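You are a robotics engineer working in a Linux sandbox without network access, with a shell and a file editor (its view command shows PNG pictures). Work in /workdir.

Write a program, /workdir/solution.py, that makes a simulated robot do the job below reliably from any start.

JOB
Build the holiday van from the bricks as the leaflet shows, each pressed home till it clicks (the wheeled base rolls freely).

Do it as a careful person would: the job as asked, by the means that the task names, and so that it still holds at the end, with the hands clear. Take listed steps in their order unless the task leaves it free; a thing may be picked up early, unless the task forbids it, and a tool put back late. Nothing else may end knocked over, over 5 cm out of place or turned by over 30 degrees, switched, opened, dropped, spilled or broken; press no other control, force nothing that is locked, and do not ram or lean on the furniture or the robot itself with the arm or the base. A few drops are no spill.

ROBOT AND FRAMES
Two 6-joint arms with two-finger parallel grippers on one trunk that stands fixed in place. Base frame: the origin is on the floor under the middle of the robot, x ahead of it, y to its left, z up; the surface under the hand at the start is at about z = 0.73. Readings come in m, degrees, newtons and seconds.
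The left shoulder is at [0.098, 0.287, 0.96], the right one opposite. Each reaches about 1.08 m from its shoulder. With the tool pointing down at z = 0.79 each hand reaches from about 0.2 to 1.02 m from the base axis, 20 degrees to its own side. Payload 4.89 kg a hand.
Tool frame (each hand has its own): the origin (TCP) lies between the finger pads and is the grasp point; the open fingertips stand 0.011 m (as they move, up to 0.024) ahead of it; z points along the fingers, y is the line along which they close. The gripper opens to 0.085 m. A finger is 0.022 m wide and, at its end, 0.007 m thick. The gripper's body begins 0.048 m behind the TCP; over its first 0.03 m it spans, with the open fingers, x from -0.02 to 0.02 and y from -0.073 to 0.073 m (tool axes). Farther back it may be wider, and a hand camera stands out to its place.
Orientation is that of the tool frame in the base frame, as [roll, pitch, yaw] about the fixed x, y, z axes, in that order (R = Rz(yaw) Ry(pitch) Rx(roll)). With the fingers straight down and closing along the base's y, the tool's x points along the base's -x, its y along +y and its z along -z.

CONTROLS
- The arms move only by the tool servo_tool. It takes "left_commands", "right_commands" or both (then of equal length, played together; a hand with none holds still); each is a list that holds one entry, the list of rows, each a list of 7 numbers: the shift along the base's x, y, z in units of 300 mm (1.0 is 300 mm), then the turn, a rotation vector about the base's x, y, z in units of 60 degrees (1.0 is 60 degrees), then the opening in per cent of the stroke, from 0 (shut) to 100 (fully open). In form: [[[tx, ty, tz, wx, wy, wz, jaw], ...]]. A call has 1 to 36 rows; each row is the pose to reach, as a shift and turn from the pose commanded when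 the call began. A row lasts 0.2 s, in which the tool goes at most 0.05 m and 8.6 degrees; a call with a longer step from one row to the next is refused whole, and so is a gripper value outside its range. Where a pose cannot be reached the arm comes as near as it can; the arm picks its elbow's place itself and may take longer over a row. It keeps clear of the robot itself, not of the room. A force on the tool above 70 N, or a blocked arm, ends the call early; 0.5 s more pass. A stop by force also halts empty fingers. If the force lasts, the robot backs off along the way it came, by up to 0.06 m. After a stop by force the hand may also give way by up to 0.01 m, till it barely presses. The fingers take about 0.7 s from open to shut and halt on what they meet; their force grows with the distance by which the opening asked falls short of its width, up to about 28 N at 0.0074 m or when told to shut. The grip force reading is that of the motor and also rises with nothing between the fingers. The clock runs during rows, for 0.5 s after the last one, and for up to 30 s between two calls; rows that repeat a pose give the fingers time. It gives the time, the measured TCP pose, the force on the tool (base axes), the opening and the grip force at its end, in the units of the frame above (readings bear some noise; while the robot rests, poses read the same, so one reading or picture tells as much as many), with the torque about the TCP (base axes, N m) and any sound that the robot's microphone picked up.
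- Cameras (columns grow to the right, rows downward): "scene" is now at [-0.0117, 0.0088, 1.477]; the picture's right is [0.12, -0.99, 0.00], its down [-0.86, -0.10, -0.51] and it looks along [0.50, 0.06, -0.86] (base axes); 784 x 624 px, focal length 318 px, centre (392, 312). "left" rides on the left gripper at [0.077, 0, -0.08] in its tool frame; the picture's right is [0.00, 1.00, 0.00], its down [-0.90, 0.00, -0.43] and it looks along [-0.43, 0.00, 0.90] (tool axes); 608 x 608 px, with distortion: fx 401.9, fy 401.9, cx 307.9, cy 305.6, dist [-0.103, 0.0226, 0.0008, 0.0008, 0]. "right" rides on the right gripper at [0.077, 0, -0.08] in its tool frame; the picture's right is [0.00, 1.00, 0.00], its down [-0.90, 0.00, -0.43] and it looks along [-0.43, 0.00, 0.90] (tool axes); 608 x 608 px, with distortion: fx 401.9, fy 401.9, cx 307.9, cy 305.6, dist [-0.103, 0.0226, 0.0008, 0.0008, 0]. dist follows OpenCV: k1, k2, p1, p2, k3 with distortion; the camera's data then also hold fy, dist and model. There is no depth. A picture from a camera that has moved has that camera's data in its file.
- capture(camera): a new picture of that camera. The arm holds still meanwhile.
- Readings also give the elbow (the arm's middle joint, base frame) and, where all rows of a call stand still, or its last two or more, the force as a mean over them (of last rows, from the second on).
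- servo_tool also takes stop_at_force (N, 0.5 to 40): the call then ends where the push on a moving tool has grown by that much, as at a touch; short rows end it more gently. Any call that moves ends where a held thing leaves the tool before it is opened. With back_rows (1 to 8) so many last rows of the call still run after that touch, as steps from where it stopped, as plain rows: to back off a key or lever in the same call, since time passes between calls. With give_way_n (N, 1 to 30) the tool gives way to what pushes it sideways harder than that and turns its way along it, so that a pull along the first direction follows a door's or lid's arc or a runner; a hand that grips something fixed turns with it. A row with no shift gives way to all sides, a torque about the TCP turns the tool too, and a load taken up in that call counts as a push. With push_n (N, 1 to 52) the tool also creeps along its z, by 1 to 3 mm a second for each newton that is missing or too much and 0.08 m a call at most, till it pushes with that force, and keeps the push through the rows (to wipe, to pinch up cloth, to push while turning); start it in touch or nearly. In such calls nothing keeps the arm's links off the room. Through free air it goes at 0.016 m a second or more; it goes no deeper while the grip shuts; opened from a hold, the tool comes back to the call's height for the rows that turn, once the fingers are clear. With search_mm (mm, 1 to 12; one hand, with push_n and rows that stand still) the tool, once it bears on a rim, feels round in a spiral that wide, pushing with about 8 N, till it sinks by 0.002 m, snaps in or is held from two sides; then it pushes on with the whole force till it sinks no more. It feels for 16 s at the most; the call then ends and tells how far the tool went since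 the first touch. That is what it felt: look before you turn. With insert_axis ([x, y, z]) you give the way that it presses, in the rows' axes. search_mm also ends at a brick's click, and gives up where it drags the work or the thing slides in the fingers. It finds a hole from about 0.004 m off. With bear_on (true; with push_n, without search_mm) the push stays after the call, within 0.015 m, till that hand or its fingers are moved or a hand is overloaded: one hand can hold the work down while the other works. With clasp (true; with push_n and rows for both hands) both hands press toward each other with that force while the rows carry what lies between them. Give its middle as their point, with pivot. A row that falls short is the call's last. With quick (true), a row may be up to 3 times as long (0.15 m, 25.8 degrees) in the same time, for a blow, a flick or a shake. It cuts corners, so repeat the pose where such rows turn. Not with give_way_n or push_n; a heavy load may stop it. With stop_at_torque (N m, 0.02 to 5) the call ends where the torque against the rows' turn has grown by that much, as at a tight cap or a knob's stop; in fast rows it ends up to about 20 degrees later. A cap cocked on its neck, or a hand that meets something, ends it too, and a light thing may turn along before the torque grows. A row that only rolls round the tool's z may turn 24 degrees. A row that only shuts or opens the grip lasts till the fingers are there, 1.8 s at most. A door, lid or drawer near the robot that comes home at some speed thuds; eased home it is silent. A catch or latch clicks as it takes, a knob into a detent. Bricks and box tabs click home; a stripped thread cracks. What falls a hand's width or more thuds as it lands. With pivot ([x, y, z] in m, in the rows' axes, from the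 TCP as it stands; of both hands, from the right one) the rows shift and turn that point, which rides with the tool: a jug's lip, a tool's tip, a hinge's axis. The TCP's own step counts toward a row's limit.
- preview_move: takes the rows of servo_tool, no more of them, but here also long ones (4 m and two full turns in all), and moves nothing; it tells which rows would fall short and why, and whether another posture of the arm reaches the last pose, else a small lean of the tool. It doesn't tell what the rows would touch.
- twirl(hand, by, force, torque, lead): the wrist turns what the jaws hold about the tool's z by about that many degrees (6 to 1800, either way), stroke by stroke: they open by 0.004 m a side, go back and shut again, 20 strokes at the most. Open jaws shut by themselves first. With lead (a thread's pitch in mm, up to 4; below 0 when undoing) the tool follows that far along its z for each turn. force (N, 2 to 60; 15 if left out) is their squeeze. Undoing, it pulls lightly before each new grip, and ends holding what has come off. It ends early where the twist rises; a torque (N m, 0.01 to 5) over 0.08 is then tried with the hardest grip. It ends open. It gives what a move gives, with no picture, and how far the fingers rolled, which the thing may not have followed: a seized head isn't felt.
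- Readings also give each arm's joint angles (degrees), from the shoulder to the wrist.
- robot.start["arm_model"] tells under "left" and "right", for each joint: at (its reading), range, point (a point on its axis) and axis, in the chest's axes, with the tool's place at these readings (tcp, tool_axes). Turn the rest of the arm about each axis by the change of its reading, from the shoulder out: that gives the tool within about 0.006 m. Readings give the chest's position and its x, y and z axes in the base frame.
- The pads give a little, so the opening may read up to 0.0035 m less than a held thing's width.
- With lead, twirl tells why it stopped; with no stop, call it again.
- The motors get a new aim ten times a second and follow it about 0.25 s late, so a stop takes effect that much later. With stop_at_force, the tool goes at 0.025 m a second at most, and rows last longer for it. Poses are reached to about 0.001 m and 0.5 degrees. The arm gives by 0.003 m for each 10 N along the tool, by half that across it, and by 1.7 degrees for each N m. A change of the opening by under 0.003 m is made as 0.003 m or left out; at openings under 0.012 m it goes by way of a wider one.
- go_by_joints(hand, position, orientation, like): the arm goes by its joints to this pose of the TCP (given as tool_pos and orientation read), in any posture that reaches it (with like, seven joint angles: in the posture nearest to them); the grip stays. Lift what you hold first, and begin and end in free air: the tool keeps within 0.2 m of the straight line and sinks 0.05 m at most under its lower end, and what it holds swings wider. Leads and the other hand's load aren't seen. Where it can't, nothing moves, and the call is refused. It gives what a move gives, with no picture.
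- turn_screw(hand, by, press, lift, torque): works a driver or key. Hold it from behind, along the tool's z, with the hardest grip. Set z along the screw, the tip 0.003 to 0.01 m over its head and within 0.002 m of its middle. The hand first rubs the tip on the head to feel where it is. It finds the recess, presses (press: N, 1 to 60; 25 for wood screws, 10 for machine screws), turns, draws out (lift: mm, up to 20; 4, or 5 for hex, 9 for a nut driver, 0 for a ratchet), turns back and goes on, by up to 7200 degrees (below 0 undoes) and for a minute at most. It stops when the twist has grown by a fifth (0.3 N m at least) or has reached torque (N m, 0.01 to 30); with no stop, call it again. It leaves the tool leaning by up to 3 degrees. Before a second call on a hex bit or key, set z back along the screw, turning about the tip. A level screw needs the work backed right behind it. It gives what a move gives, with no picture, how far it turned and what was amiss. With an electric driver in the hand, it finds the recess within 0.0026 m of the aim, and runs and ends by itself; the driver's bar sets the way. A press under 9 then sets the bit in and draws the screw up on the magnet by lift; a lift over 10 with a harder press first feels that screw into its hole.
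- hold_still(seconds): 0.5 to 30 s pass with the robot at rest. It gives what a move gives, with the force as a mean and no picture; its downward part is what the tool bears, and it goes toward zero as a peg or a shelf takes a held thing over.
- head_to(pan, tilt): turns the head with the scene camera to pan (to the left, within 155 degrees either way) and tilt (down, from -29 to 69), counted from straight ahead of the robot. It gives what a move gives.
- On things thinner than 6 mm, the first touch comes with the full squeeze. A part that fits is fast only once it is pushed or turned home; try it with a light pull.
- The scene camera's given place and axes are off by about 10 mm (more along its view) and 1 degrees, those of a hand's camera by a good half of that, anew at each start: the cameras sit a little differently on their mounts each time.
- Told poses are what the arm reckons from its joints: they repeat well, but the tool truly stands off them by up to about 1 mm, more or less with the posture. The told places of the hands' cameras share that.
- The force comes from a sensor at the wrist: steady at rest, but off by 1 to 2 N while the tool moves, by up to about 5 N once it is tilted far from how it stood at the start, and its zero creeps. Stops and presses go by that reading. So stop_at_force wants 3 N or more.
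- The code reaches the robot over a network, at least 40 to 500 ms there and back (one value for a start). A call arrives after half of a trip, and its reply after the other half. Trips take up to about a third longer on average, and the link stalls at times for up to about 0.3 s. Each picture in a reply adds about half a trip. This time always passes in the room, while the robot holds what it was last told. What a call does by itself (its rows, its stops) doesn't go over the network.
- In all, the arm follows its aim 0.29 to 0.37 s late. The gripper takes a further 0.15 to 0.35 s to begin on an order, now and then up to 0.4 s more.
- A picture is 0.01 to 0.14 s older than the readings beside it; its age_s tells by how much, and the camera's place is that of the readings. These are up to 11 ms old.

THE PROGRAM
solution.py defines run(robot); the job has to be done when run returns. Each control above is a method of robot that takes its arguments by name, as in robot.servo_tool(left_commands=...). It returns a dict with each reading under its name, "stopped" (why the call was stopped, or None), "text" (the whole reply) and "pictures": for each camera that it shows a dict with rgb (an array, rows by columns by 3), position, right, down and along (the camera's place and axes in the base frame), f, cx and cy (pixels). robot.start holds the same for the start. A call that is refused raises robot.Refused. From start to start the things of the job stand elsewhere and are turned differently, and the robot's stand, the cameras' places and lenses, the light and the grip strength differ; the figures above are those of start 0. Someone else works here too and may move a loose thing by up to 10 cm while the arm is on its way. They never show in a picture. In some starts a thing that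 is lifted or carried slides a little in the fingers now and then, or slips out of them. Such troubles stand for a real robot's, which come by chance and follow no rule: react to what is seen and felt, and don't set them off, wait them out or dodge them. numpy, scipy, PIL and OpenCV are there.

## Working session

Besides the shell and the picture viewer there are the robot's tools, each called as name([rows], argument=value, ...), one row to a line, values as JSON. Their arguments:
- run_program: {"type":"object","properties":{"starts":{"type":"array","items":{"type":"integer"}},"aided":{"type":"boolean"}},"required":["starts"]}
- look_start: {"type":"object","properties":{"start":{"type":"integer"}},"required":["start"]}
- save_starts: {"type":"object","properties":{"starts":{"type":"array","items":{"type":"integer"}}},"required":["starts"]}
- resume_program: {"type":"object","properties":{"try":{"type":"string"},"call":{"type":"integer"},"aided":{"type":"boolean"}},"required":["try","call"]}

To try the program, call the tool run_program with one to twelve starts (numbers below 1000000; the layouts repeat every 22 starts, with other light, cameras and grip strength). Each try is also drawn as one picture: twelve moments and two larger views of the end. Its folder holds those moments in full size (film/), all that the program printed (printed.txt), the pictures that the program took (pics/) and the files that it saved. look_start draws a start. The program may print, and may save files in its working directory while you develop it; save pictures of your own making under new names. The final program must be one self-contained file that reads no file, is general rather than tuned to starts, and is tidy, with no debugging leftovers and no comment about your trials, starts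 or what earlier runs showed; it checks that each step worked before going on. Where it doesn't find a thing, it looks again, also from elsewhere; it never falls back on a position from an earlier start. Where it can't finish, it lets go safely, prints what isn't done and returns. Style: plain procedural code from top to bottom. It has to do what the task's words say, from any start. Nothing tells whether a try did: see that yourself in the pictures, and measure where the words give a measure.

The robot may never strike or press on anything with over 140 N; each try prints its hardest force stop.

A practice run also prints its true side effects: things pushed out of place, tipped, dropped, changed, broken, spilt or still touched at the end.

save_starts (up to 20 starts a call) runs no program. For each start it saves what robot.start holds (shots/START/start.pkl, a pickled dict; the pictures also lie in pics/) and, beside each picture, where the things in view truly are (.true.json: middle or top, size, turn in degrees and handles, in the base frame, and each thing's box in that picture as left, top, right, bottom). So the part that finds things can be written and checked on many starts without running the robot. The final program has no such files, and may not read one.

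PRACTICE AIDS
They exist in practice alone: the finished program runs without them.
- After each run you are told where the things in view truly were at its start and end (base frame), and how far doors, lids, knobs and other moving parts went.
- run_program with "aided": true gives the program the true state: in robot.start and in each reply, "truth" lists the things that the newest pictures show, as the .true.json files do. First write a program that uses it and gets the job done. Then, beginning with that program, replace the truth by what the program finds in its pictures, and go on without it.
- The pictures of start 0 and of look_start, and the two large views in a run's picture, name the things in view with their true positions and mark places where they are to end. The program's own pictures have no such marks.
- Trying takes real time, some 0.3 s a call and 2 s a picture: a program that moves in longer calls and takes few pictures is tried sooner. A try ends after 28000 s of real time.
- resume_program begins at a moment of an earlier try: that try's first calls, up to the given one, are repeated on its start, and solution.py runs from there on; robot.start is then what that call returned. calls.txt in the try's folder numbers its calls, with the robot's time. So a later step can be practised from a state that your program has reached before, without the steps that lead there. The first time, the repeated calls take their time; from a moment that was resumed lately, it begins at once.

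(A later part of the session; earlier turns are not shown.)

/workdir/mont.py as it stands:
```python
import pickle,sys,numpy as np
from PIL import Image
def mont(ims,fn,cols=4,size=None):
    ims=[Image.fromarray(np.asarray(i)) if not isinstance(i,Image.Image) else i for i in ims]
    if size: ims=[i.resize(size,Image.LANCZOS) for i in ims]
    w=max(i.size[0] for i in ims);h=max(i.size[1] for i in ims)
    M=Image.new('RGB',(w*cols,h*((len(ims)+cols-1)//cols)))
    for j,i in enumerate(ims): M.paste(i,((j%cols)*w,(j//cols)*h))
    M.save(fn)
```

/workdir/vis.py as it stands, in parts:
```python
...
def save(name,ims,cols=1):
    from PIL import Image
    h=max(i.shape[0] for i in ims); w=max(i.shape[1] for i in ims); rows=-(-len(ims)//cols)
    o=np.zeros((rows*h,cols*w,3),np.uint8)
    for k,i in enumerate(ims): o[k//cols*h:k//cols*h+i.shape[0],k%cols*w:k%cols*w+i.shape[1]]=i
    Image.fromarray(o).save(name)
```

View /workdir/f192.png

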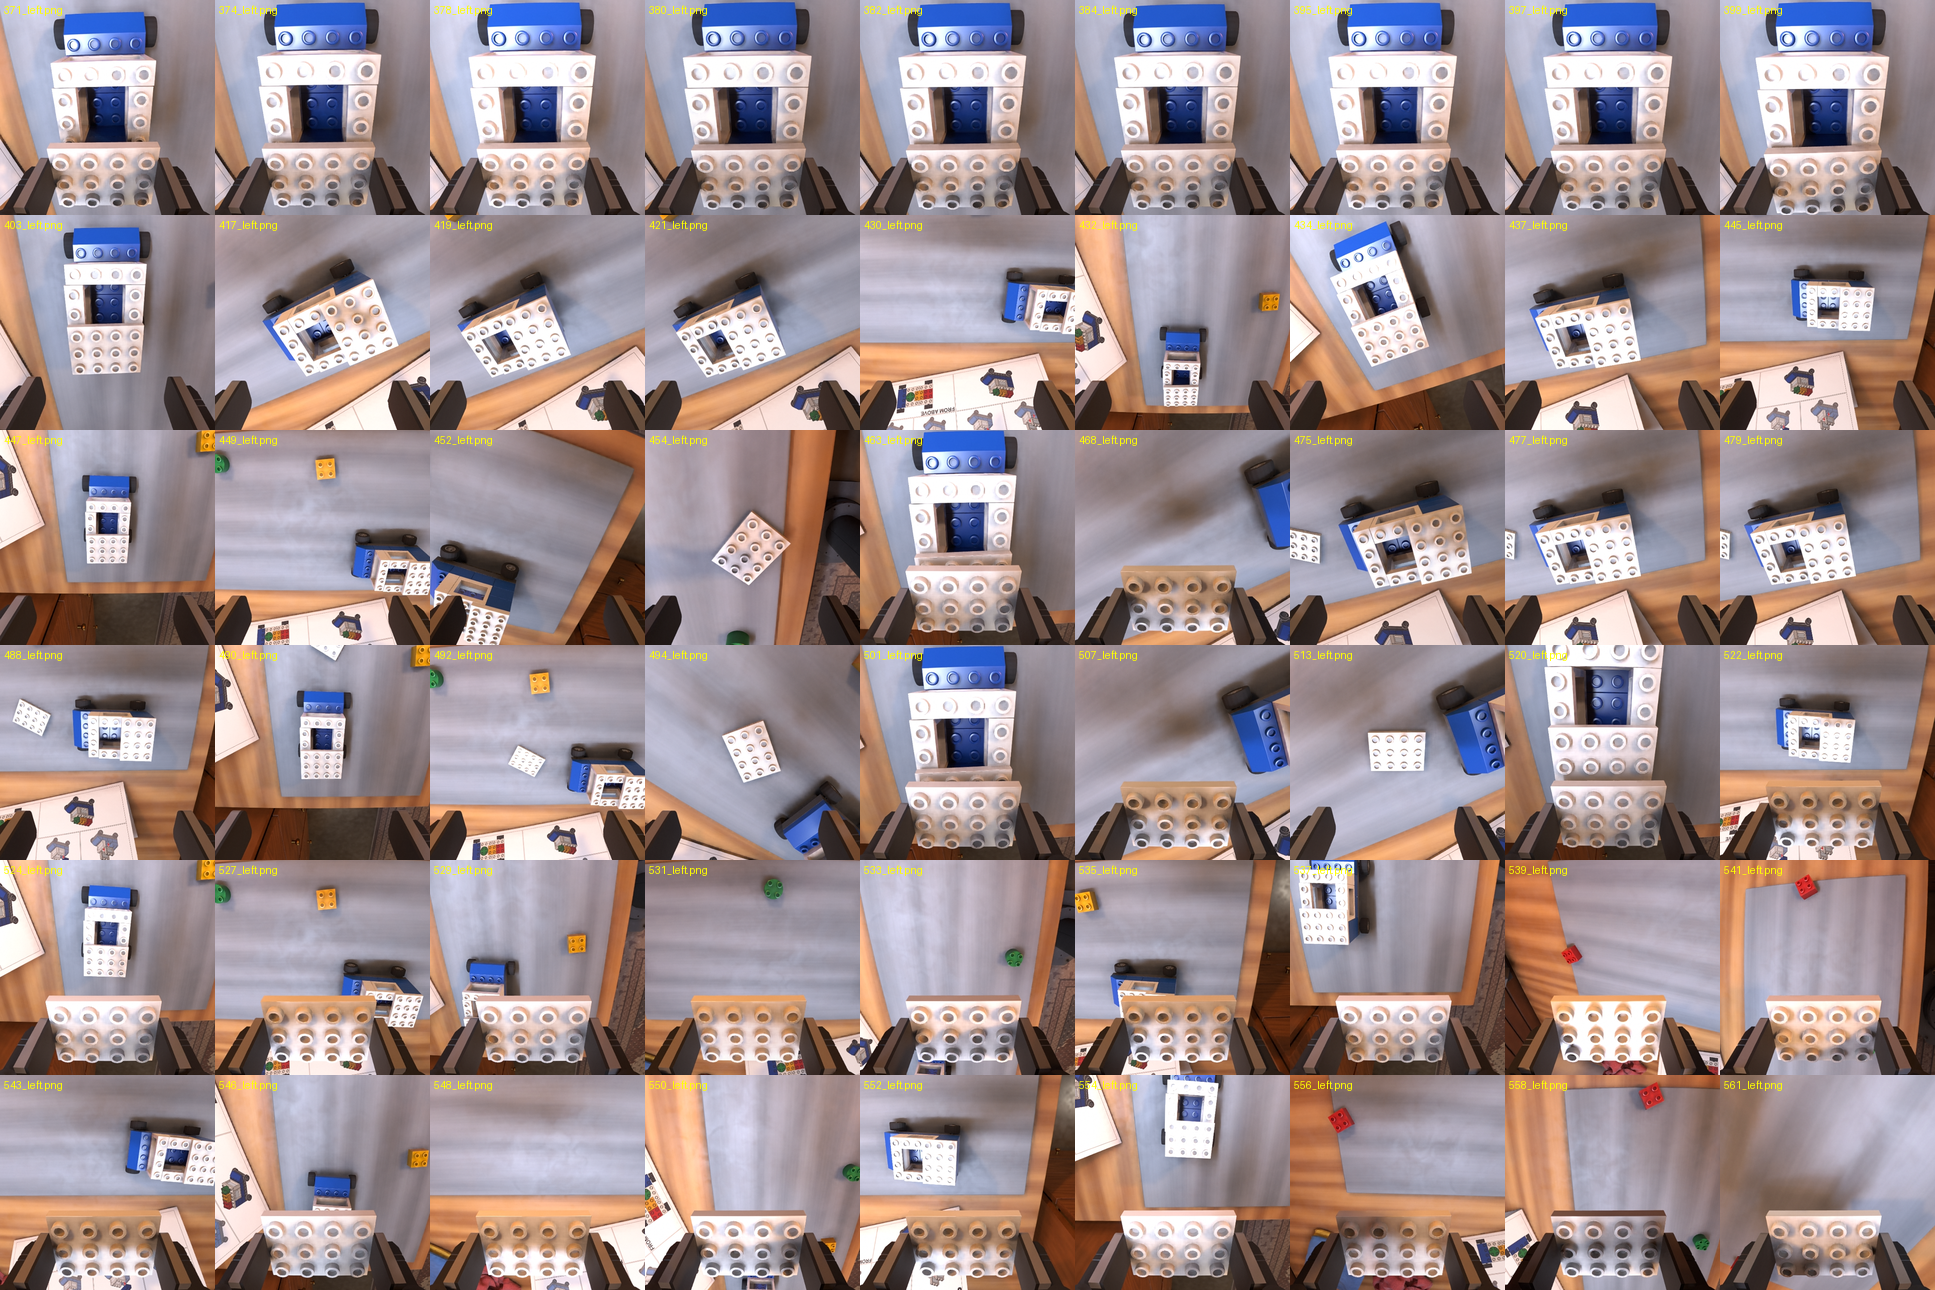

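```bash
cd /workdir && wc -l src/*; grep -n "^def " src/f_task.py
```

```text
  340 src/a_geom.py
  158 src/b_vision.py
  370 src/c_detect.py
  240 src/d_motion.py
  231 src/e_plan.py
  641 src/f_task.py
 1980 total
5:def look(job, hand):
14:def look_from(job, hand, point, distance, yaw, lean=(0, 0, 0)):
24:def see_board(job):
37:def survey_views(job, round_):
47:def track_van(job, view, radius=3 * MM, depth=3 * MM, blockers=(), spins=LEVEL):
61:def seek_van(job, hand):
76:def calibrate(job, hand):
108:def loose_kinds(job):
112:def gap_between(part, place):
116:def at_van(job, part):
122:def note_parts(job, found, sure):
130:def survey(job, round_):
143:def still_there(job, view, part, depth):
150:def inspect(job, hand, part, yaw):
177:def count_of(job, kind):
181:def missing_kinds(job):
187:def search_round(job, kind, place):
207:def see_held(job, view, steady=False):
235:def still_held(job):
240:def grasp(job, plan):
258:def unload(job, hand):
264:def release(job):
274:def note_loss(job):
281:def set_down(job, down):
303:def put_back(job):
316:def drag_clear(job, part):
336:def clicked(job):
340:def surely_home(job):
345:def side_rises(job, kind, seat):
356:def aim(job, seat, offset):
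361:def over_seat(job, seat):
367:def measure(job, steady):
379:def line_up(job, seat, offset):
387:def lower(job, hand, depth, stride, **options):
391:def press(job, hand, force, gap=0.0):
396:def bring_over(job, seat, rises):
411:def comes_free(job):
425:def put_on(job, seat):
473:def push_home(job, hand, kind, seat):
490:def check_seat(job, hand, kind, seat):
501:def next_part(job, kind, tried):
511:def fetch(job, kind, seat):
554:def finish(job, hand, kind, seat):
563:def build(job, kind, seat):
590:def prepare(job):
608:def new_job(robot):
622:def build_van(job):
631:def run(robot):
```

```bash
cd /workdir && sed -n 1,335p src/f_task.py
```

```text
# ---------------------------------------------------------------- looking

def look(job, hand):
    reply = job["robot"].capture(camera=hand)
    listen(job, reply)
    view = make_view(reply["pictures"][hand], tool_pose(job, hand), job["now"][hand + "_opening"], job["fixes"][hand])
    if job["held"] is not None:
        view["hiding"].append(carry(view["tool"] @ job["held"]["grip"], 1.2 * MODELS[job["held"]["kind"]]["corners"]))
    return view


def look_from(job, hand, point, distance, yaw, lean=(0, 0, 0)):
    """A view of the point from about that pose, or None if the hand can't get there."""
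    pose = viewpoint(job, hand, point, distance, yaw, lean)
    if pose is None:
        return None
    take_turn(job, hand)
    travel(job, hand, raised(job, hand, pose))
    return look(job, hand)


def see_board(job):
    """Finds the board with the head's camera, turning the head till it stands out."""
    found = []
    for head in (None, (0, 55), (25, 50), (-25, 50), (0, 38)):
        if head is not None:
            job["now"] = job["robot"].head_to(pan=head[0], tilt=head[1])
        found.append(find_board([make_view(job["robot"].capture(camera="scene")["pictures"]["scene"])]))
        if found[-1][1] > 0.6:
            break
    job["board"], score = max(found, key=lambda one: one[1])
    return score > 0.45


def survey_views(job, round_):
    """Views that cover the board; later rounds look from other places."""
    across, yaw = ((-0.1, 0), (0.03, 0), (-0.05, 90), (-0.12, -70))[round_ % 4]
    for hand, along in (("left", 0.31), ("left", 0.1), ("right", -0.1), ("right", -0.31)):
        turned = heading(job["board"]) - yaw * np.sign(along)
        view = look_from(job, hand, carry(job["board"], (across, along, 0)), 0.29, turned)
        if view is not None:
            yield view


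def track_van(job, view, radius=3 * MM, depth=3 * MM, blockers=(), spins=LEVEL):
    """Fits the van near where it was; the studs repeat, so the places one stud off are tried as well."""
    found = locate(view, MODELS["van"], job["van"]["pose"], radius, depth, blockers, spins)
    if found["support"] < 0.5 and radius < PITCH / 3:
        return track_van(job, view, PITCH / 2, depth, blockers, spins)
    hops = [fit([view], MODELS["van"], found["pose"] @ frame(None, PITCH * np.array(hop)), blockers=blockers, spins=spins)
            for hop in ((1, 0, 0), (-1, 0, 0), (0, 1, 0), (0, -1, 0))]
    second, found = sorted([found] + hops, key=lambda one: one["support"])[-2:]
    if found["support"] < np.clip(second["support"] + 0.1, 0.38, 0.5) or angle(found["pose"][:3, 2], UP) > 4:
        return False
    job["van"] = dict(found, kind="van", pose=found["pose"] if spins is FREE else upright(found["pose"]))
    return True


def seek_van(job, hand):
    """Looks for the van from high up, round its last place first and then all over the board."""
    places = [] if job["van"] is None else [job["van"]["pose"][:3, 3]]
    places += list(carry(job["board"], [(x, y, 0) for x in (-0.03, 0.08) for y in (0.1, -0.12, 0.28, -0.28)]))
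    for place, yaw in itertools.product(places, (0, 90)):
        view = look_from(job, hand, place, 0.27, heading(job["board"]) + yaw)
        found = [] if view is None else detect(view, job["board"], ["van"], 0.1)
        if found:
            before, job["van"] = job["van"], found[0]
            if track_van(job, view):
                return True
            job["van"] = before
    return False


def calibrate(job, hand):
    """Works out how the hand's camera sits on its mount, from views of the base."""
    corners, ahead = MODELS["van"]["corners"], heading(job["board"])
    views, poses = [], []
    for yaw, lean in ((0, (0, 0, 0)), (0, (0, -22, 0)), (0, (22, 0, 0)), (0, (-22, 0, 0)), (75, (0, 0, 0)), (-75, (0, 0, 0))):
        centre = middle_of(job["van"])
        view = look_from(job, hand, centre, 0.08, ahead + yaw, job["board"][:3, :3] @ np.radians(lean))
        before = job["van"]
        if view is not None and track_van(job, view, 7.8 * MM, 12 * MM, spins=FREE):
            views.append(view)
            poses.append(job["van"]["pose"])
            job["van"] = before if len(views) > 1 else job["van"]
    if len(views) < 4:
        return False
    seen = [carry(inverse(view["camera"]) @ pose, corners) for view, pose in zip(views, poses)]

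    def guess(x):
        return nudged(np.eye(4), x[:6], np.zeros(3)), nudged(poses[0], x[6:], poses[0][:3, 3])

    def misses(x):
        fix, base = guess(x)
        gaps = [carry(view["told"] @ fix, points) - carry(base, corners) for view, points in zip(views, seen)]
        return np.r_[np.ravel(gaps), 0.02 * x[:6], 0.3 * (base[2, 3] - BOARD_Z)] / MM

    best = least_squares(misses, np.zeros(12), x_scale=MM)
    if np.sqrt(np.mean(best.fun ** 2)) > 0.6:
        return False
    job["fixes"][hand], base = guess(best.x)
    job["van"] = dict(job["van"], pose=upright(base))
    return True


def loose_kinds(job):
    return sorted({kind for _, kind, *_ in LEAFLET[len(job["built"]):]})


def gap_between(part, place):
    return np.linalg.norm((middle_of(part) - place)[:2])


def at_van(job, part):
    """Whether a loose part lies on the van or right beside it."""
    points = carry(inverse(job["van"]["pose"]) @ part["pose"], MODELS[part["kind"]]["skin"])
    return (np.abs(points[:, :2]) < MODELS["van"]["high"][:2] + 2 * MM).all(1).any()


def note_parts(job, found, sure):
    """Takes new sightings into the list of loose parts; only a sure one ousts an older one."""
    for part in found:
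        same = [old for old in job["parts"] if gap_between(old, middle_of(part)) < 0.02]
        if sure(part, same) or not same:
            job["parts"] = [old for old in job["parts"] if all(old is not one for one in same)] + [part]


def survey(job, round_):
    """Lists the loose parts anew."""
    views = list(survey_views(job, round_))
    if round_ == 0:
        board = refine_board(views, find_board(views)[0])["pose"]
        job["board"] = frame(board[:3, :3], (*board[:2, 3], BOARD_Z))
    job["parts"] = []
    for view in views:
        known = [job["van"]] + [part for part in job["parts"] if part["shown"] > 0.95 and part["support"] > 0.65]
        found = detect(view, job["board"], loose_kinds(job), 0.12 if round_ else 0.06, known)
        note_parts(job, found, lambda part, same: all(part["rating"] > old["rating"] for old in same))


def still_there(job, view, part, depth):
    """The part in a list, if its edges show about where it was, whatever glare makes of its colour; else an empty list."""
    van = [moved_solids(MODELS["van"]["bodies"], job["van"]["pose"])]
    again = dict(part, **locate(view, MODELS[part["kind"]], part["pose"], 4 * MM, depth, van))
    return [again] if again["support"] > 0.52 else []


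def inspect(job, hand, part, yaw):
    """Looks at a part and its neighbours from close by; gives it as it is now, or None if it is gone."""
    place = middle_of(part)
    view = look_from(job, hand, place, 0.085, yaw)
    if view is None:
        return None
    if gap_between(job["van"], place) < 0.15:
        track_van(job, view)
    job["parts"] = [old for old in job["parts"] if old is not part]
    found = still_there(job, view, part, 3 * MM) if at_van(job, part) else []
    if found:
        job["parts"] += found
        return found[0]
    found = detect(view, job["board"], loose_kinds(job), 0.12, [job["van"]], place, 0.1)
    if all(gap_between(one, place) > (0.07 if one["kind"] == part["kind"] else 0.025) for one in found):
        found += still_there(job, view, part, 6 * MM)
    central = [one for one in found if gap_between(one, place) < np.interp(one["shown"], (0.55, 0.6, 0.89, 0.9), (0, 0.025, 0.025, 0.085))]
    for one in central:
        free = fit([view], MODELS[one["kind"]], one["pose"])
        if free["support"] > one["support"] + 0.03:
            one.update(free)
        if angle(one["pose"][:3, 2], UP) < 3 and abs(one["pose"][2, 3] - BOARD_Z) < 3 * MM:
            one["pose"] = shifted(upright(one["pose"]), 0.7 * (BOARD_Z - one["pose"][2, 3]) * UP)
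    note_parts(job, found, lambda one, same: any(one is other for other in central))
    return next((one for one in central if gap_between(one, place) < 0.025), None)


def count_of(job, kind):
    return sum(part["kind"] == kind for part in job["parts"])


def missing_kinds(job):
    """The kinds of which fewer loose parts are known than the leaflet still needs."""
    needed = [kind for _, kind, *_ in LEAFLET[len(job["built"]):]]
    return [kind for kind in loose_kinds(job) if count_of(job, kind) < needed.count(kind)]


def search_round(job, kind, place):
    """Looks for a part that has gone missing at this place, from several sides; whether it was found."""
    count = count_of(job, kind)
    near_van = gap_between(job["van"], place) < 0.13
    centre = middle_of(job["van"]) if near_van else np.r_[place[:2], BOARD_Z]
    for distance, yaw in ((0.12, 0), (0.12, 120), (0.12, -120), (0.2, 60), (0.2, -60)):
        hand = hands_for(job, centre)[0]
        job["jaws"][hand] = STROKE
        view = look_from(job, hand, centre, distance, bearing(job, hand, centre) + yaw)
        if view is None:
            continue
        stray = near_van and track_van(job, view) and detect_stray(view, job["board"], job["van"]["pose"], kind, job["parts"])
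        found = [stray] if stray else []
        note_parts(job, found + detect(view, job["board"], loose_kinds(job), 0.15, [job["van"]] + found, centre, 0.22),
                   lambda part, same: False)
        if count_of(job, kind) > count:
            return True
    return False


def see_held(job, view, steady=False):
    """Fits the held part anew, as it may have slid between the pads or turned about their line.

    Close to the van too few of its edges show to tell its distance. There it is
    held steady: if that fits at all, it has only slid along the fingers.
    """
    held, tool = job["held"], view["tool"]
    model, pose = MODELS[held["kind"]], tool @ held["grip"]
    spins = [tool[:3, 1]] + [pose[:3, 2]] * (held["kind"] == "green")
    van = [moved_solids(MODELS["van"]["bodies"], job["van"]["pose"])]
    best = first = locate(view, model, pose, 3 * MM, 3 * MM, van, spins)
    for degrees in (0, 10, -10, 22, -22, 38, -38) if first["support"] < 0.56 else ():
        swung = nudged(pose, np.r_[0, 0, 0, np.radians(degrees) * tool[:3, 1]], carry(pose, model["middle"]))
        other = locate(view, model, swung, 9 * MM, 9 * MM, van, spins)
        centred = abs(carry(inverse(tool) @ other["pose"], model["middle"])[1]) < 1.5 * MM
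        if centred and other["support"] > max(best["support"], first["support"] + 0.08):
            best = other
    if best["support"] < 0.45:
        return False
    if steady:
        kept = fit([view], model, pose, blockers=van, spins=spins, shifts=tool[:3, 1:3].T)
        best = kept if kept["support"] > best["support"] - 0.14 else best
    held["grip"] = inverse(tool) @ best["pose"]
    return True


# ---------------------------------------------------------------- handling the parts

def still_held(job):
    held = job["held"]
    return abs(job["now"][held["hand"] + "_opening"] - held["width"]) < 4 * MM


def grasp(job, plan):
    """Takes the part as planned; False if the fingers met something or shut on nothing."""
    hand, tool, part = plan["hand"], plan["tool"], plan["part"]
    job["jaws"][hand] = plan["opening"]
    if travel(job, hand, backed(tool, APPROACH)):
        if follow(job, hand, [tool], 4 * MM, stop_at_force=6):
            job["held"] = {"hand": hand, "kind": part["kind"], "grip": plan["grip"], "width": plan["width"]}
            set_jaws(job, hand, plan["width"] - SQUEEZE)
            if still_held(job):
                job["parts"] = [other for other in job["parts"] if other is not part]
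                return True
            job["held"] = None
            set_jaws(job, hand, plan["opening"])
        follow(job, hand, [backed(tool, APPROACH)])
    job["spent"].append(tool)
    return False


def unload(job, hand):
    """Takes the force off without moving the tool."""
    if job["now"][hand + "_wrist_force"][2] > 3:
        follow(job, hand, [tool_pose(job, hand)], 3 * MM, loaded=True)


def release(job):
    """Opens the fingers and backs the hand off; gives the part as it was left."""
    held, job["held"] = job["held"], None
    hand, tool = held["hand"], tool_pose(job, held["hand"])
    unload(job, hand)
    set_jaws(job, hand, held["width"] + 12 * MM)
    follow(job, hand, [backed(tool, APPROACH)], 0.02)
    return {"kind": held["kind"], "pose": tool @ held["grip"], "shown": 0.0, "support": 0.0, "rating": 0.0}


def note_loss(job):
    """The part has left the fingers; it will be looked for below them."""
    held, job["held"] = job["held"], None
    print("The", held["kind"], "slipped out of the fingers.")
    job["lost"].append((held["kind"], tool_pose(job, held["hand"])[:3, 3]))


def set_down(job, down):
    """Carries the held part to the tool pose down, lowers it till it touches and lets go."""
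    held = job["held"]
    hand, wanted = held["hand"], down @ held["grip"]
    travel(job, hand, raised(job, hand, down))
    if still_held(job) and see_held(job, look(job, hand)):
        again = wanted @ inverse(held["grip"])
        points = carry(again, gripper_points(held["width"]))
        down = again if floor_room(job, points) > 0 and reaches(job, hand, again) else down
    down = shifted(down, UP * (BOARD_Z - lowest(held["kind"], down @ held["grip"])))
    room = max(floor_room(job, carry(down, gripper_points(held["width"]))), MM)
    if still_held(job) and follow(job, hand, [shifted(down, 4 * MM * UP)], 4 * MM, stop_at_force=5):
        follow(job, hand, [shifted(down, -room * UP)], 0.8 * MM, stop_at_force=3)
    if not still_held(job):
        note_loss(job)
    elif tool_pose(job, hand)[2, 3] > down[2, 3] + 8 * MM and len(job["blocked"]) < 4:
        job["blocked"].append(wanted[None, :3, 3])
        put_back(job)
    else:
        job["parts"].append(release(job))


def put_back(job):
    """Sets the held part down on a free spot, the way it hangs in the fingers or upright."""
    held = job["held"]
    hand, tool = held["hand"], tool_pose(job, held["hand"])
    part = {"kind": held["kind"], "pose": tool @ held["grip"]}
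    spots = free_spots(job, part, hand, HANDS)
    rest = np.eye(3) if angle(held["grip"][:3, 2], -UP) < 40 else part["pose"][:3, :3]
    down = plan_setting_down(job, part, hand, inverse(held["grip"]), rest, held["width"], spots)
    if down is None:
        down = frame(tool[:3, :3], spots[0] if spots else job["board"][:3, 3])
    set_down(job, down)


def drag_clear(job, part):
    """Drags a part that the fingers can't get round into the open; the van may roll along if it is near."""
    plan = plan_dragging(job, part)
    if plan is None:
        return
    hand, start, end = plan
    take_turn(job, hand)
    job["jaws"][hand] = 0
    if travel(job, hand, backed(start, APPROACH)):
        if follow(job, hand, [backed(start, 6 * MM)], 4 * MM, stop_at_force=5):
            if not follow(job, hand, [backed(start, -8 * MM)], 0.8 * MM, stop_at_force=3):
                press(job, hand, 4)
                follow(job, hand, [shifted(job["aims"][hand], end[:3, 3] - start[:3, 3])], 5 * MM, stop_at_force=10)
                part["pose"] = shifted(part["pose"], (tool_pose(job, hand) - start)[:3, 3] * (1, 1, 0))
        follow(job, hand, [backed(tool_pose(job, hand), APPROACH)], 0.02)
    job["jaws"][hand] = STROKE
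    if gap_between(job["van"], start[:3, 3]) < 0.13:
        seek_van(job, hand)
```

```bash
cd /workdir && sed -n 335,641p src/f_task.py; sed -n '330,400p' runs/028_start192/calls.txt | tr '\n' ';'
```

```text
def clicked(job):
    return job["clicks"] > 0


def surely_home(job):
    """Whether the part at hand has clicked; once something has been heard to pop, a click may be that of another part."""
    return clicked(job) and not job["popped"]


def side_rises(job, kind, seat):
    """How high the van's parts rise right behind the seat and right ahead of it."""
    rises = [0.0, 0.0]
    for other, place in job["built"]:
        dx, dy, dz = place[:3, 3] - seat[:3, 3]
        long, wide = (np.add(KINDS[kind][:2], KINDS[other][:2])) * PITCH / 2
        if abs(abs(dx) - long) < MM and abs(dy) < wide - MM:
            rises[int(dx > 0)] = max(rises[int(dx > 0)], dz + KINDS[other][2])
    return rises


def aim(job, seat, offset):
    """The tool's pose that puts the held part at this offset from its seat."""
    return job["van"]["pose"] @ shifted(seat, offset) @ inverse(job["held"]["grip"])


def over_seat(job, seat):
    """Where the held part is, from its seat."""
    held = job["held"]
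    return (inverse(job["van"]["pose"] @ seat) @ tool_pose(job, held["hand"]) @ held["grip"])[:3, 3]


def measure(job, steady):
    """Finds the held part and the van in one picture; gives what is amiss, if anything."""
    held = job["held"]
    if not still_held(job):
        return "it slipped out"
    view = look(job, held["hand"])
    if not see_held(job, view, steady) or angle(held["grip"][:3, 2], -UP) > 10:
        return "it sits askew in the fingers"
    load = moved_solids(MODELS[held["kind"]]["solids"], view["tool"] @ held["grip"])
    return None if track_van(job, view, blockers=[load]) else "the van has moved"


def line_up(job, seat, offset):
    """Moves the held part to the offset from its seat, again while the readings show it off to a side."""
    for enough in np.linspace(0.28, 0.5, 8) * MM:
        going = follow(job, job["held"]["hand"], [aim(job, seat, offset)], 3 * MM)
        if not going or np.linalg.norm((over_seat(job, seat) - offset)[:2]) < enough:
            break


def lower(job, hand, depth, stride, **options):
    return follow(job, hand, [shifted(job["aims"][hand], -depth * UP)], stride, **options)


def press(job, hand, force, gap=0.0):
    """Goes down by the gap and on till the arm's give makes about that force, which drops as the part sinks."""
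    lower(job, hand, gap + GIVE * max(force - job["now"][hand + "_wrist_force"][2], 2), 1.4 * MM, loaded=True)


def bring_over(job, seat, rises):
    """Carries the held part down to just over the studs or its lower neighbour; gives what is amiss, if anything."""
    hand = job["held"]["hand"]
    offset = np.array([1.5 * MM * np.sign(round(rises[0] - rises[1], 4)), 0, max(STUD, min(rises)) + HOVER])
    travel(job, hand, raised(job, hand, aim(job, seat, offset + 0.015 * UP)))
    amiss = measure(job, False)
    if amiss is None:
        goal = aim(job, seat, offset)
        follow(job, hand, [shifted(goal, UP * (tool_pose(job, hand)[2, 3] - goal[2, 3]))])
        follow(job, hand, [goal], 4 * MM, stop_at_force=5)
        if tool_pose(job, hand)[2, 3] > goal[2, 3] + 4 * MM:
            return "something is in its way"
    return amiss


def comes_free(job):
    """Lifts the held part a little; whether the van stays behind. If it doesn't, the part is lowered again."""
    held, van = job["held"], job["van"]
    hand, before = held["hand"], tool_pose(job, held["hand"])
    follow(job, hand, [shifted(before, 0.014 * UP)], 4 * MM)
    view = look(job, hand)
    load = moved_solids(MODELS[held["kind"]]["solids"], view["tool"] @ held["grip"])
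    if not still_held(job) or track_van(job, view, blockers=[load]) and job["van"]["pose"][2, 3] < BOARD_Z + 3 * MM:
        return True
    job["van"] = van
    follow(job, hand, [shifted(before, -3 * MM * UP)], 2 * MM, stop_at_force=5)
    return False


def put_on(job, seat):
    """Gets the held part onto its studs and presses as hard as the grip bears; gives what is amiss, if anything.

    A part that rides on the studs' rims can sit nearly as low as one that has
    caught. So one that doesn't sink is lifted a little: if it stays low, it has caught.
    """
    held = job["held"]
    hand, rises = held["hand"], side_rises(job, held["kind"], seat)
    amiss = bring_over(job, seat, rises)
    nudges = 0.45 * MM * np.array([(0, 0), (0, 0), (1, 0), (-1, 0), (0, 1), (0, -1), (2, 0), (-2, 0), (0, 0)])
    misses, force, pressed, caught, job["clicks"] = 0, 0, False, False, min(job["clicks"], 0)
    while amiss is None and not clicked(job):
        amiss = measure(job, True)
        if force and still_held(job):
            amiss = None
        if amiss or clicked(job):
            break
        height = over_seat(job, seat)[2]
        rim = min(rises) if STUD < min(rises) < height + 2 * MM else STUD
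        spent = force > 35 or force > 20 and job["now"][hand + "_wrist_force"][2] < force - 8
        caught = caught or height < (SUNK if force else CAUGHT)
        if spent and caught:
            break
        if not spent and (caught or height < CAUGHT):
            force = max(force, 16) + 7
            press(job, hand, force)
        elif force or height < rim + 0.3 * HOVER and misses < len(nudges):
            misses, force = misses + 1, 0
            follow(job, hand, [shifted(tool_pose(job, hand), max(rim + HOVER - height, MM) * UP)], 3 * MM)
        elif misses >= len(nudges):
            amiss = "it doesn't go onto its studs"
        else:
            line_up(job, seat, np.r_[nudges[misses], rim + HOVER])
            if rim > STUD:
                lower(job, hand, over_seat(job, seat)[2] - STUD - HOVER, 2 * MM, stop_at_force=5)
                if over_seat(job, seat)[2] > rim - 3 * MM:
                    misses += 1
                    lower(job, hand, -HOVER, 3 * MM)
            elif still_held(job):
                force = 16
                press(job, hand, force, over_seat(job, seat)[2] - 2.7 * MM)
        pressed = pressed or force > 0
    unload(job, hand)
    if clicked(job) or amiss and pressed and still_held(job) and not comes_free(job):
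        return None
    return amiss


def push_home(job, hand, kind, seat):
    """Presses a part that has caught on its studs with the shut fingertips; whether it clicks or lies on its seat."""
    place = (-0.06 * seat[0, 3], 0, MODELS[kind]["high"][2] + tip_reach(0))
    home = max((job["van"]["pose"] @ seat @ frame(hanging(facing), place) for facing in (0, 180)),
               key=lambda pose: pose[:3, 0] @ tool_pose(job, hand)[:3, 0])
    set_jaws(job, hand, 0)
    if follow(job, hand, [backed(home, 0.02), backed(home, CAUGHT + 2 * MM)], 4 * MM, stop_at_force=6):
        for force in (18, 28, 38, 46, 54):
            if not surely_home(job) and tool_pose(job, hand)[2, 3] > home[2, 3] - 3 * MM:
                press(job, hand, force)
    height = tool_pose(job, hand)[2, 3] - home[2, 3]
    unload(job, hand)
    follow(job, hand, [backed(home, 0.035)], 0.01)
    set_jaws(job, hand, 0.07)
    return surely_home(job) or abs(height) < 1.4 * MM


def check_seat(job, hand, kind, seat):
    """How the part just let go sits: its pose relative to its seat, or None if it isn't seen."""
    view = look(job, hand)
    guess = job["van"]["pose"] @ seat
    if not track_van(job, view, blockers=[moved_solids(MODELS[kind]["solids"], guess)]):
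        return None
    van = moved_solids(MODELS["van"]["bodies"], job["van"]["pose"])
    found = locate(view, MODELS[kind], job["van"]["pose"] @ shifted(seat, MM * UP), 3 * MM, 3 * MM, [van])
    return inverse(job["van"]["pose"] @ seat) @ found["pose"] if found["support"] > 0.5 else None


def next_part(job, kind, tried):
    """The part to see to next: one that lies on the van, else the handiest of this kind; or None."""
    def trouble(part):
        return (angle(part["pose"][:3, 2], UP) + 100 * gap_between(part, middle_of(job["van"])) +
                40 * sum(gap_between(part, place) < 0.02 for place in tried))

    strays = [part for part in job["parts"] if middle_of(part)[2] > BOARD_Z + DECK and at_van(job, part)]
    return min(strays or [part for part in job["parts"] if part["kind"] == kind], key=trouble, default=None)


def fetch(job, kind, seat):
    """Gets a part of this kind into a hand, held so that it can be pressed on."""
    rounds, turns = itertools.count(1), itertools.cycle((0, 0, 70, -70, 130, -130))
    aside, tried = next(turns), []
    for _ in range(30):
        while job["lost"]:
            search_round(job, *job["lost"].pop())
        part = next_part(job, kind, tried)
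        if part is None:
            round_ = next(rounds)
            if round_ > 4:
                return False
            survey(job, round_)
            if next_part(job, kind, tried) is None:
                search_round(job, kind, middle_of(job["van"]))
            continue
        tried.append(middle_of(part))
        plan = plan_for(job, part, kind, seat)
        target = plan["part"] if plan else part
        hand = plan["hand"] if plan else hands_for(job, middle_of(part))[len(tried) % 3 == 0]
        ahead = bearing(job, hand, middle_of(target))
        seen = inspect(job, hand, target, lean_and_yaw(plan["tool"], ahead)[1] + aside if plan else ahead + aside)
        aside = next(turns) if seen is None or plan is None else 0
        if seen is None and at_van(job, target):
            job["lost"].append((target["kind"], middle_of(target)))
        if seen is None or seen["kind"] != target["kind"]:
            continue
        for _ in range(12):
            plan = plan_for(job, seen, kind, seat) if target is part else plan_tidying(job, seen, HANDS)
            apt = plan is not None and plan["hand"] == hand and plan["part"] is seen
            if not apt or all(gets_to(job, hand, pose) for pose in (plan["tool"], plan["down"]) if pose is not None):
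                break
        if plan is None and sum(gap_between(seen, place) < 0.02 for place in tried) % 2 == 0:
            drag_clear(job, seen)
        if not apt or not grasp(job, plan):
            continue
        if plan["down"] is None:
            return True
        job["spent"].append(plan["tool"])
        set_down(job, plan["down"])
    return False


def finish(job, hand, kind, seat):
    """Checks the part that the fingers have left at its seat and pushes it home if need be; whether it is on."""
    sits = check_seat(job, hand, kind, seat)
    if surely_home(job):
        return True
    there = clicked(job) or sits is None or np.abs(sits[:2, 3]).max() < 3.5 * MM
    return there and push_home(job, hand, kind, seat)


def build(job, kind, seat):
    """Puts one part of the leaflet on the van."""
    for _ in range(8):
        if job["held"] is None and not fetch(job, kind, seat):
            return False
        hand = job["held"]["hand"]
        amiss = put_on(job, seat)
        if amiss is None:
            release(job)
            if finish(job, hand, kind, seat):
                MODELS["van"] = joined(MODELS["van"], kind, seat)
                job["built"].append((kind, seat))
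                return True
            job["lost"].append((kind, middle_of(job["van"])))
        elif not still_held(job):
            note_loss(job)
        elif amiss == "the van has moved":
            if not seek_van(job, hand):
                return False
        else:
            print("The %s isn't on yet: %s." % (kind, amiss))
            put_back(job)
            if amiss == "something is in its way":
                job["lost"] += [(other, middle_of(job["van"])) for other in missing_kinds(job)]
    return False


def prepare(job):
    """Finds the board and the base, checks the cameras and lists the parts; gives what is amiss, if anything."""
    for hand in HANDS:
        park(job, hand)
    if not see_board(job):
        return "the board wasn't found"
    for hand in HANDS:
        for attempt in range(4):
            if (job["van"] is not None and attempt == 0 or seek_van(job, hand)) and calibrate(job, hand):
                break
        else:
            return "the base wasn't found"
    if job["van"]["pose"][:3, 0] @ job["board"][:3, 1] > 0:  # both ends are alike; the leaflet has the front to the right
        job["van"]["pose"] = job["van"]["pose"] @ frame(turn("z", 180))
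    survey(job, 0)
    return None


def new_job(robot):
    """All that the program keeps count of."""
    start = robot.start
    MODELS["van"] = build_model("van")
    job = {"robot": robot, "now": start, "arms": start["arm_model"],
           "chest": frame(np.transpose(start["chest axes"]), start["chest position"]),
           "jaws": dict.fromkeys(HANDS, STROKE), "fixes": dict.fromkeys(HANDS), "barred": {hand: [] for hand in HANDS},
           "board": None, "van": None, "held": None, "clicks": 0, "popped": False,
           "parts": [], "built": [], "lost": [], "spent": [], "blocked": []}
    job["aims"] = {hand: tool_pose(job, hand) for hand in HANDS}
    job["parked"] = {hand: np.vstack(arm_links(job, hand, joint_angles(job, hand, frame(DOWN, PARKS[hand])))) for hand in HANDS}
    return job


def build_van(job):
    """Goes through the leaflet; gives what is amiss, if anything."""
    amiss = prepare(job)
    for step, kind, ahead, left, height in LEAFLET:
        if amiss is None and not build(job, kind, frame(None, (ahead * PITCH, left * PITCH, DECK + height))):
            amiss = "the %s of step %d and all after it aren't on" % (kind, step)
    return amiss


def run(robot):
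    job = new_job(robot)
    try:
        amiss = build_van(job)
    except robot.Refused as refusal:
        amiss = "a move was refused (%s) with %d of %d parts on" % (refusal, len(job["built"]), len(LEAFLET))
    print("The van is built." if amiss is None else "Not done: %s." % amiss)
    if job["held"] is not None:
        put_back(job)
    for hand in HANDS:
        park(job, hand)
330 611.3 s servo_tool;331 613.1 s servo_tool;332 613.2 s capture;333 617.3 s servo_tool;334 618.5 s servo_tool;335 621.0 s servo_tool;336 621.1 s capture;337 625.2 s servo_tool;338 625.3 s capture;339 629.4 s servo_tool;340 629.6 s capture;341 633.6 s servo_tool;342 633.7 s capture;343 637.6 s servo_tool;344 638.8 s servo_tool;345 639.9 s servo_tool;346 641.1 s servo_tool;347 642.3 s servo_tool;348 643.4 s servo_tool;349 644.6 s servo_tool;350 645.8 s servo_tool;351 648.3 s servo_tool;352 648.5 s capture;353 652.1 s servo_tool;354 652.2 s capture;355 655.9 s servo_tool;356 656.0 s capture;357 660.0 s servo_tool;358 661.6 s servo_tool;359 663.1 s servo_tool;360 663.3 s capture;361 665.9 s servo_tool;362 668.7 s servo_tool;363 670.8 s servo_tool;364 673.2 s servo_tool;365 674.8 s servo_tool;366 676.3 s servo_tool;367 677.9 s servo_tool;368 680.7 s servo_tool;369 682.4 s servo_tool;370 684.2 s servo_tool;371 688.5 s servo_tool;372 689.5 s servo_tool;373 689.6 s capture;374 701.5 s servo_tool;375 701.6 s capture;376 708.3 s servo_tool;377 708.5 s capture;378 713.4 s servo_tool;379 717.0 s servo_tool;380 719.9 s servo_tool;381 721.0 s servo_tool;382 727.2 s servo_tool;383 728.8 s servo_tool;384 731.2 s servo_tool;385 731.3 s capture;386 739.1 s servo_tool;387 739.2 s capture;388 747.2 s servo_tool;389 747.4 s capture;390 756.4 s servo_tool;391 756.6 s capture;392 760.9 s servo_tool;393 764.4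 s servo_tool;394 767.0 s servo_tool;395 768.2 s servo_tool;396 774.4 s servo_tool;397 775.9 s servo_tool;398 779.1 s servo_tool;399 779.2 s capture;400 785.5 s servo_tool;
```

```bash
cd /workdir && cat vis.py | head -60; cat devtail.py; python - <<'E'
from PIL import Image,ImageDraw
W=Image.new('RGB',(1800,1200))
for i,(n,box) in enumerate([(403,(150,40,470,500)),(417,(120,150,540,480)),(475,(120,150,540,480)),(435,(100,20,480,450)),(452,(0,300,360,608)),(449,(300,250,608,500))]):
    im=Image.open(f'runs/028_start192/pics/{n}_left.png').convert('RGB').crop(box)
    s=600/max(im.size); im=im.resize((int(im.size[0]*s),int(im.size[1]*s)),Image.LANCZOS)
    ImageDraw.Draw(im).text((4,4),str(n),fill=(255,255,0))
    W.paste(im,((i%3)*600,(i//3)*600))
W.save('f192b.png')
E
```

```text
import glob,pickle
for f in sorted(glob.glob('/workdir/src/[a-z]_*.py')): exec(compile(open(f).read(),f,'exec'))
np.set_printoptions(precision=2,suppress=True,linewidth=170)
from mont import mont
def tool_of(r,h): return frame(Rotation.from_euler('xyz',r[h+'_orientation'],degrees=True).as_matrix(),r[h+'_tool_pos'])
def view_of(x,fix=None):
    h=x['hand']
    if h=='scene': return make_view(x['pic'])
    return make_view(x['pic'],tool_of(x['r'],h),x['r'][h+'_opening'],fix)
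def things_of(x):
    t=x['truth']; t=t['things'] if isinstance(t,dict) else t
    return [a for a in t if 'size' in a]
NAMES={'blue two-by-four brick':('brick',-90),'blue two-by-four sloped brick':('slope',0),'white one-by-four window frame':('windscreen',-90),'white one-by-three window frame':('window',0),'white three-by-four building plate':('plate',-90),'red two-by-two brick':('red',0),'yellow two-by-two brick':('yellow',0),'green round brick':('green',0),'dark grey wheeled base':('van',0)}
def true_pose(t):
    k,d=NAMES[t['name']]
    return k,frame(turn('z',t['yaw']+d),[t['centre'][0],t['centre'][1],t['foot_top_z'][0]])
def draw(view,items,zoom=4,pad=15,gamma=0.8,blockers=()):
    P=[project(view,carry(p,visible_edges(view,m,p,blockers)[0][:,:3])) for m,p in items]
    A=np.vstack(P); lo=np.maximum(A.min(0)-pad,0).astype(int); hi=(A.max(0)+pad).astype(int)
    im=(255*(view['rgb'][lo[1]:hi[1],lo[0]:hi[0]]/255)**gamma).astype(np.uint8)
    im=cv2.resize(im,None,fx=zoom,fy=zoom,interpolation=cv2.INTER_CUBIC)
    for i,p in enumerate(P):
        for q in (p-lo+0.5)*zoom-0.5: cv2.circle(im,tuple(np.round(q*8).astype(int)),8 if zoom>2 else 4,[(0,255,0),(255,0,255),(255,255,0)][i%3],-1,cv2.LINE_AA,3)
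    return im
def load(run,n):
    """view, job from a dev run"""
    v=pickle.load(open('/workdir/runs/%s/view%03d.pkl'%(run,n),'rb'))
    t=v['told']; pic=dict(rgb=v['rgb'],position=t[:3,3],right=t[:3,0],down=t[:3,1],along=t[:3,2],f=v['focal'][0],fy=v['focal'][1],cx=v['centre'][0],cy=v['centre'][1],dist=v['dist'])
    view=make_view(pic,v['tool'],v['opening'],inverse(t)@v['camera']); view['hiding']=v['hiding']
    job=v['job']; job['now']=v['now']
    MODELS['van']=build_model('van')
    for k,s in job['built']: MODELS['van']=joined(MODELS['van'],k,s)
    return view,job
def seat_of(i):
    _,k,a,l,h=LEAFLET[i]; return k,frame(None,(a*PITCH,l*PITCH,DECK+h))
def P(pose): return '[%.1f %.1f %.1f y%.1f t%.1f]' % (*(pose[:3, 3] * 1000), heading(pose), angle(pose[:3, 2], UP))
def agree(view,model,pose,blockers=()):
    e,_=visible_edges(view,model,pose,blockers)
    pts,slope,off,st,w=match_edges(view,e,pose,1.5)
    return project(view,pts),st*np.exp(-0.5*(off/0.6)**2),w
def draw2(view,items,zoom=2,box=None,gamma=0.8):
    """items: (model,pose,blockers); green = found, red = missing"""
    R=[agree(view,*it) for it in items]; A=np.vstack([r[0] for r in R])
    lo=np.maximum(A.min(0)-10,0).astype(int); hi=(A.max(0)+10).astype(int)
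    if box is not None: lo,hi=np.array(box[:2]),np.array(box[2:])
    im=(255*(view['rgb'][lo[1]:hi[1],lo[0]:hi[0]]/255)**gamma).astype(np.uint8)
    im=cv2.resize(im,None,fx=zoom,fy=zoom,interpolation=cv2.INTER_CUBIC); raw=im.copy()
    for p,a,w in R:
        for q,s in zip((p-lo+0.5)*zoom-0.5,a): cv2.circle(im,tuple(np.round(q*8).astype(int)),9,(0,255,0) if s>0.5 else (255,0,0),-1,cv2.LINE_AA,3)
    return np.hstack([raw,im])
def save(name,ims,cols=1):
    from PIL import Image
    h=max(i.shape[0] for i in ims); w=max(i.shape[1] for i in ims); rows=-(-len(ims)//cols)
    o=np.zeros((rows*h,cols*w,3),np.uint8)
    for k,i in enumerate(ims): o[k//cols*h:k//cols*h+i.shape[0],k%cols*w:k%cols*w+i.shape[1]]=i
    Image.fromarray(o).save(name)


# ======== dev harness
import time as _t, pickle as _pk, traceback as _tb, os as _os
np.set_printoptions(precision=2, suppress=True, linewidth=200)
_L = open('log.txt', 'a'); _T0 = _t.time(); _depth = [0]; _J = {}; _calls = [0]; _views = []
def _log(*a):
    print('%4d %3d ' % (_t.time() - _T0, _calls[0]) + ' ' * _depth[0], *a, file=_L, flush=True)
def _p(pose): return '[%.1f %.1f %.1f y%.1f t%.1f]' % (*(pose[:3, 3] * 1000), heading(pose), min(angle(pose[:3, 2], UP), 999))
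def _s(x):
    if isinstance(x, np.ndarray): return _p(x) if x.shape == (4, 4) else str(np.round(x * 1000, 1))
    if isinstance(x, dict):
        if 'robot' in x: return ''
        if 'rgb' in x: return 'view%d' % x.get('n', -1)
        if 'tool' in x and 'part' in x: return '<%s %s tool%s w%.0f/%.0f %s>' % (x['hand'], x['part']['kind'], _p(x['tool']), x['width'] * 1e3, x['opening'] * 1e3, 'BUILD' if x['down'] is None else 'down' + _p(x['down']) + _p(x['down'] @ x['grip']))
        if 'pose' in x: return '%s%s s%.2f/%.2f r%.0f' % (x.get('kind', ''), _p(x['pose']), x.get('support', 0), x.get('shown', 0), x.get('rating', 0))
        return 'dict'
    if isinstance(x, (list, tuple)): return '(' + ', '.join(_s(i) for i in x) + ')'
    if isinstance(x, float): return '%.4g' % x
    return str(x)
def _wrap(name, after=None, enter=True):
    f = globals()[name]
    def g(*a, **k):
        if enter: _log('>', name, _s([x for x in a if not (isinstance(x, dict) and 'robot' in x)]))
        _depth[0] += 1
        try: r = f(*a, **k)
        finally: _depth[0] -= 1
        if not enter or r is not None or after: _log('<' if enter else '=', name, _s(r), after(*a) if after else '')
        return r
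    globals()[name] = g
_servo0, _look0, _build0 = servo, look, build
def servo(job, hand, poses, start, **o):
    ok = _servo0(job, hand, poses, start, **o); _calls[0] += 1; r = job['now']
    heard = [l for l in r['text'].split('\n') if 'heard' in l]
    tool = tool_pose(job, hand); err = (tool[:3, 3] - poses[-1][:3, 3]) * 1000 if np.any(start != np.eye(4)) else ''
    heard += [l[:200].split('can:')[-1] for l in r['text'].split('\n') if 'out of reach' in l]
    _log('.', hand[0], len(poses), o or '', _p(tool), err, 'F', r[hand + '_wrist_force'], 'w%.1f' % (r[hand + '_opening'] * 1000), 't%.0f' % r['time_s'], *heard, ('STOP ' + str(r['stopped'])) if r['stopped'] else '')
    return ok
_listen0 = listen
def listen(job, reply):
    if 'time_s' not in reply or 'pictures' in reply and 'left_opening' not in reply:
        if len(_views) == 3 or 'heard' in reply.get('text', ''): _log('CAPTURE heard?', list(reply), reply.get('text', '')[:300].replace('\n', '|'))
    _listen0(job, reply)
def look(job, hand):
    v = _look0(job, hand); _calls[0] += 1 + (not _views); v['n'] = len(_views); _views.append(1)
    _pk.dump(dict({k: v[k] for k in v if k not in ('dx', 'dy', 'light', 'rgb', 'valid')}, rgb=v['rgb'].astype(np.uint8), job={k: job[k] for k in job if k not in ('robot', 'now')}, now={k: x for k, x in job['now'].items() if k != 'pictures'}), open('view%03d.pkl' % v['n'], 'wb'))
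    _log('look', hand, 'view%d' % v['n']); return v
def build(job, kind, seat):
    _pk.dump(({k: job[k] for k in job if k not in ('robot', 'now')}, MODELS['van']), open('state%02d.pkl' % len(job['built']), 'wb'))
    _log('#### BUILD', len(job['built']), kind); _J['job'] = job; _J['seat'] = seat
    if len(job['built']) >= _LIMIT: return False
    return _build0(job, kind, seat)
for _n in ('see_board', 'seek_van', 'inspect', 'grasp', 'set_down', 'put_back', 'put_on', 'push_home', 'note_loss', 'drag_clear', 'fetch', 'search_round'): _wrap(_n)
_wrap('calibrate', lambda job, hand: '' if job['fixes'][hand] is None else _p(job['fixes'][hand]) + _p(job['van']['pose']))
_wrap('survey', lambda job, r: _p(job['board']) + ' n=%d\n     ' % len(job['parts']) + '\n     '.join(_s(p) for p in job['parts']))
_wrap('track_van', lambda job, *a: _s(job['van']), False)
_wrap('measure', lambda job, s: _p(inverse(job['van']['pose'] @ _J['seat']) @ tool_pose(job, job['held']['hand']) @ job['held']['grip']), False)
_wrap('see_held', lambda job, *a: _p(job['held']['grip']), False)
for _n in ('plan_dragging', 'gets_to', 'plan_for', 'detect', 'check_seat', 'detect_stray'): _wrap(_n, None, False)
_run0 = run
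def run(robot):
    try: _run0(robot)
    except Exception: _log(_tb.format_exc()); print(_tb.format_exc()[-600:])
    _log('END'); print('built', len(_J['job']['built']) if _J else 0, end=' '); import resource; print('real %.0f s, %d calls, cpu %.0f s, %d MB' % (_t.time() - _T0, _calls[0], _t.process_time(), resource.getrusage(0).ru_maxrss / 1024))Traceback (most recent call last):
  File "<stdin>", line 4, in <module>
    fp = builtins.open(filename, "rb")
FileNotFoundError: [Errno 2] No such file or directory: 'runs/028_start192/pics/435_left.png'
```

View /workdir/f192b.png

```text
The path /workdir/f192b.png does not exist. Please provide a valid path.
```

```bash
cd /workdir && ls runs/028_start192/pics | grep -E '^4[0-5].*png' | tr '\n' ' '; python - <<'E'
from PIL import Image,ImageDraw
W=Image.new('RGB',(1800,1200))
for i,(n,box) in enumerate([(403,(150,40,470,500)),(417,(120,150,540,480)),(475,(120,150,540,480)),(463,(100,0,500,450)),(452,(0,300,360,608)),(449,(300,250,608,500))]):
    im=Image.open(f'runs/028_start192/pics/{n}_left.png').convert('RGB').crop(box)
    s=600/max(im.size); im=im.resize((int(im.size[0]*s),int(im.size[1]*s)),Image.LANCZOS)
    ImageDraw.Draw(im).text((4,4),str(n),fill=(255,255,0))
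    W.paste(im,((i%3)*600,(i//3)*600))
W.save('f192b.png')
E
```

```text
403_left.png 417_left.png 419_left.png 421_left.png 430_left.png 432_left.png 434_left.png 437_left.png 445_left.png 447_left.png 449_left.png 452_left.png 454_left.png 
```

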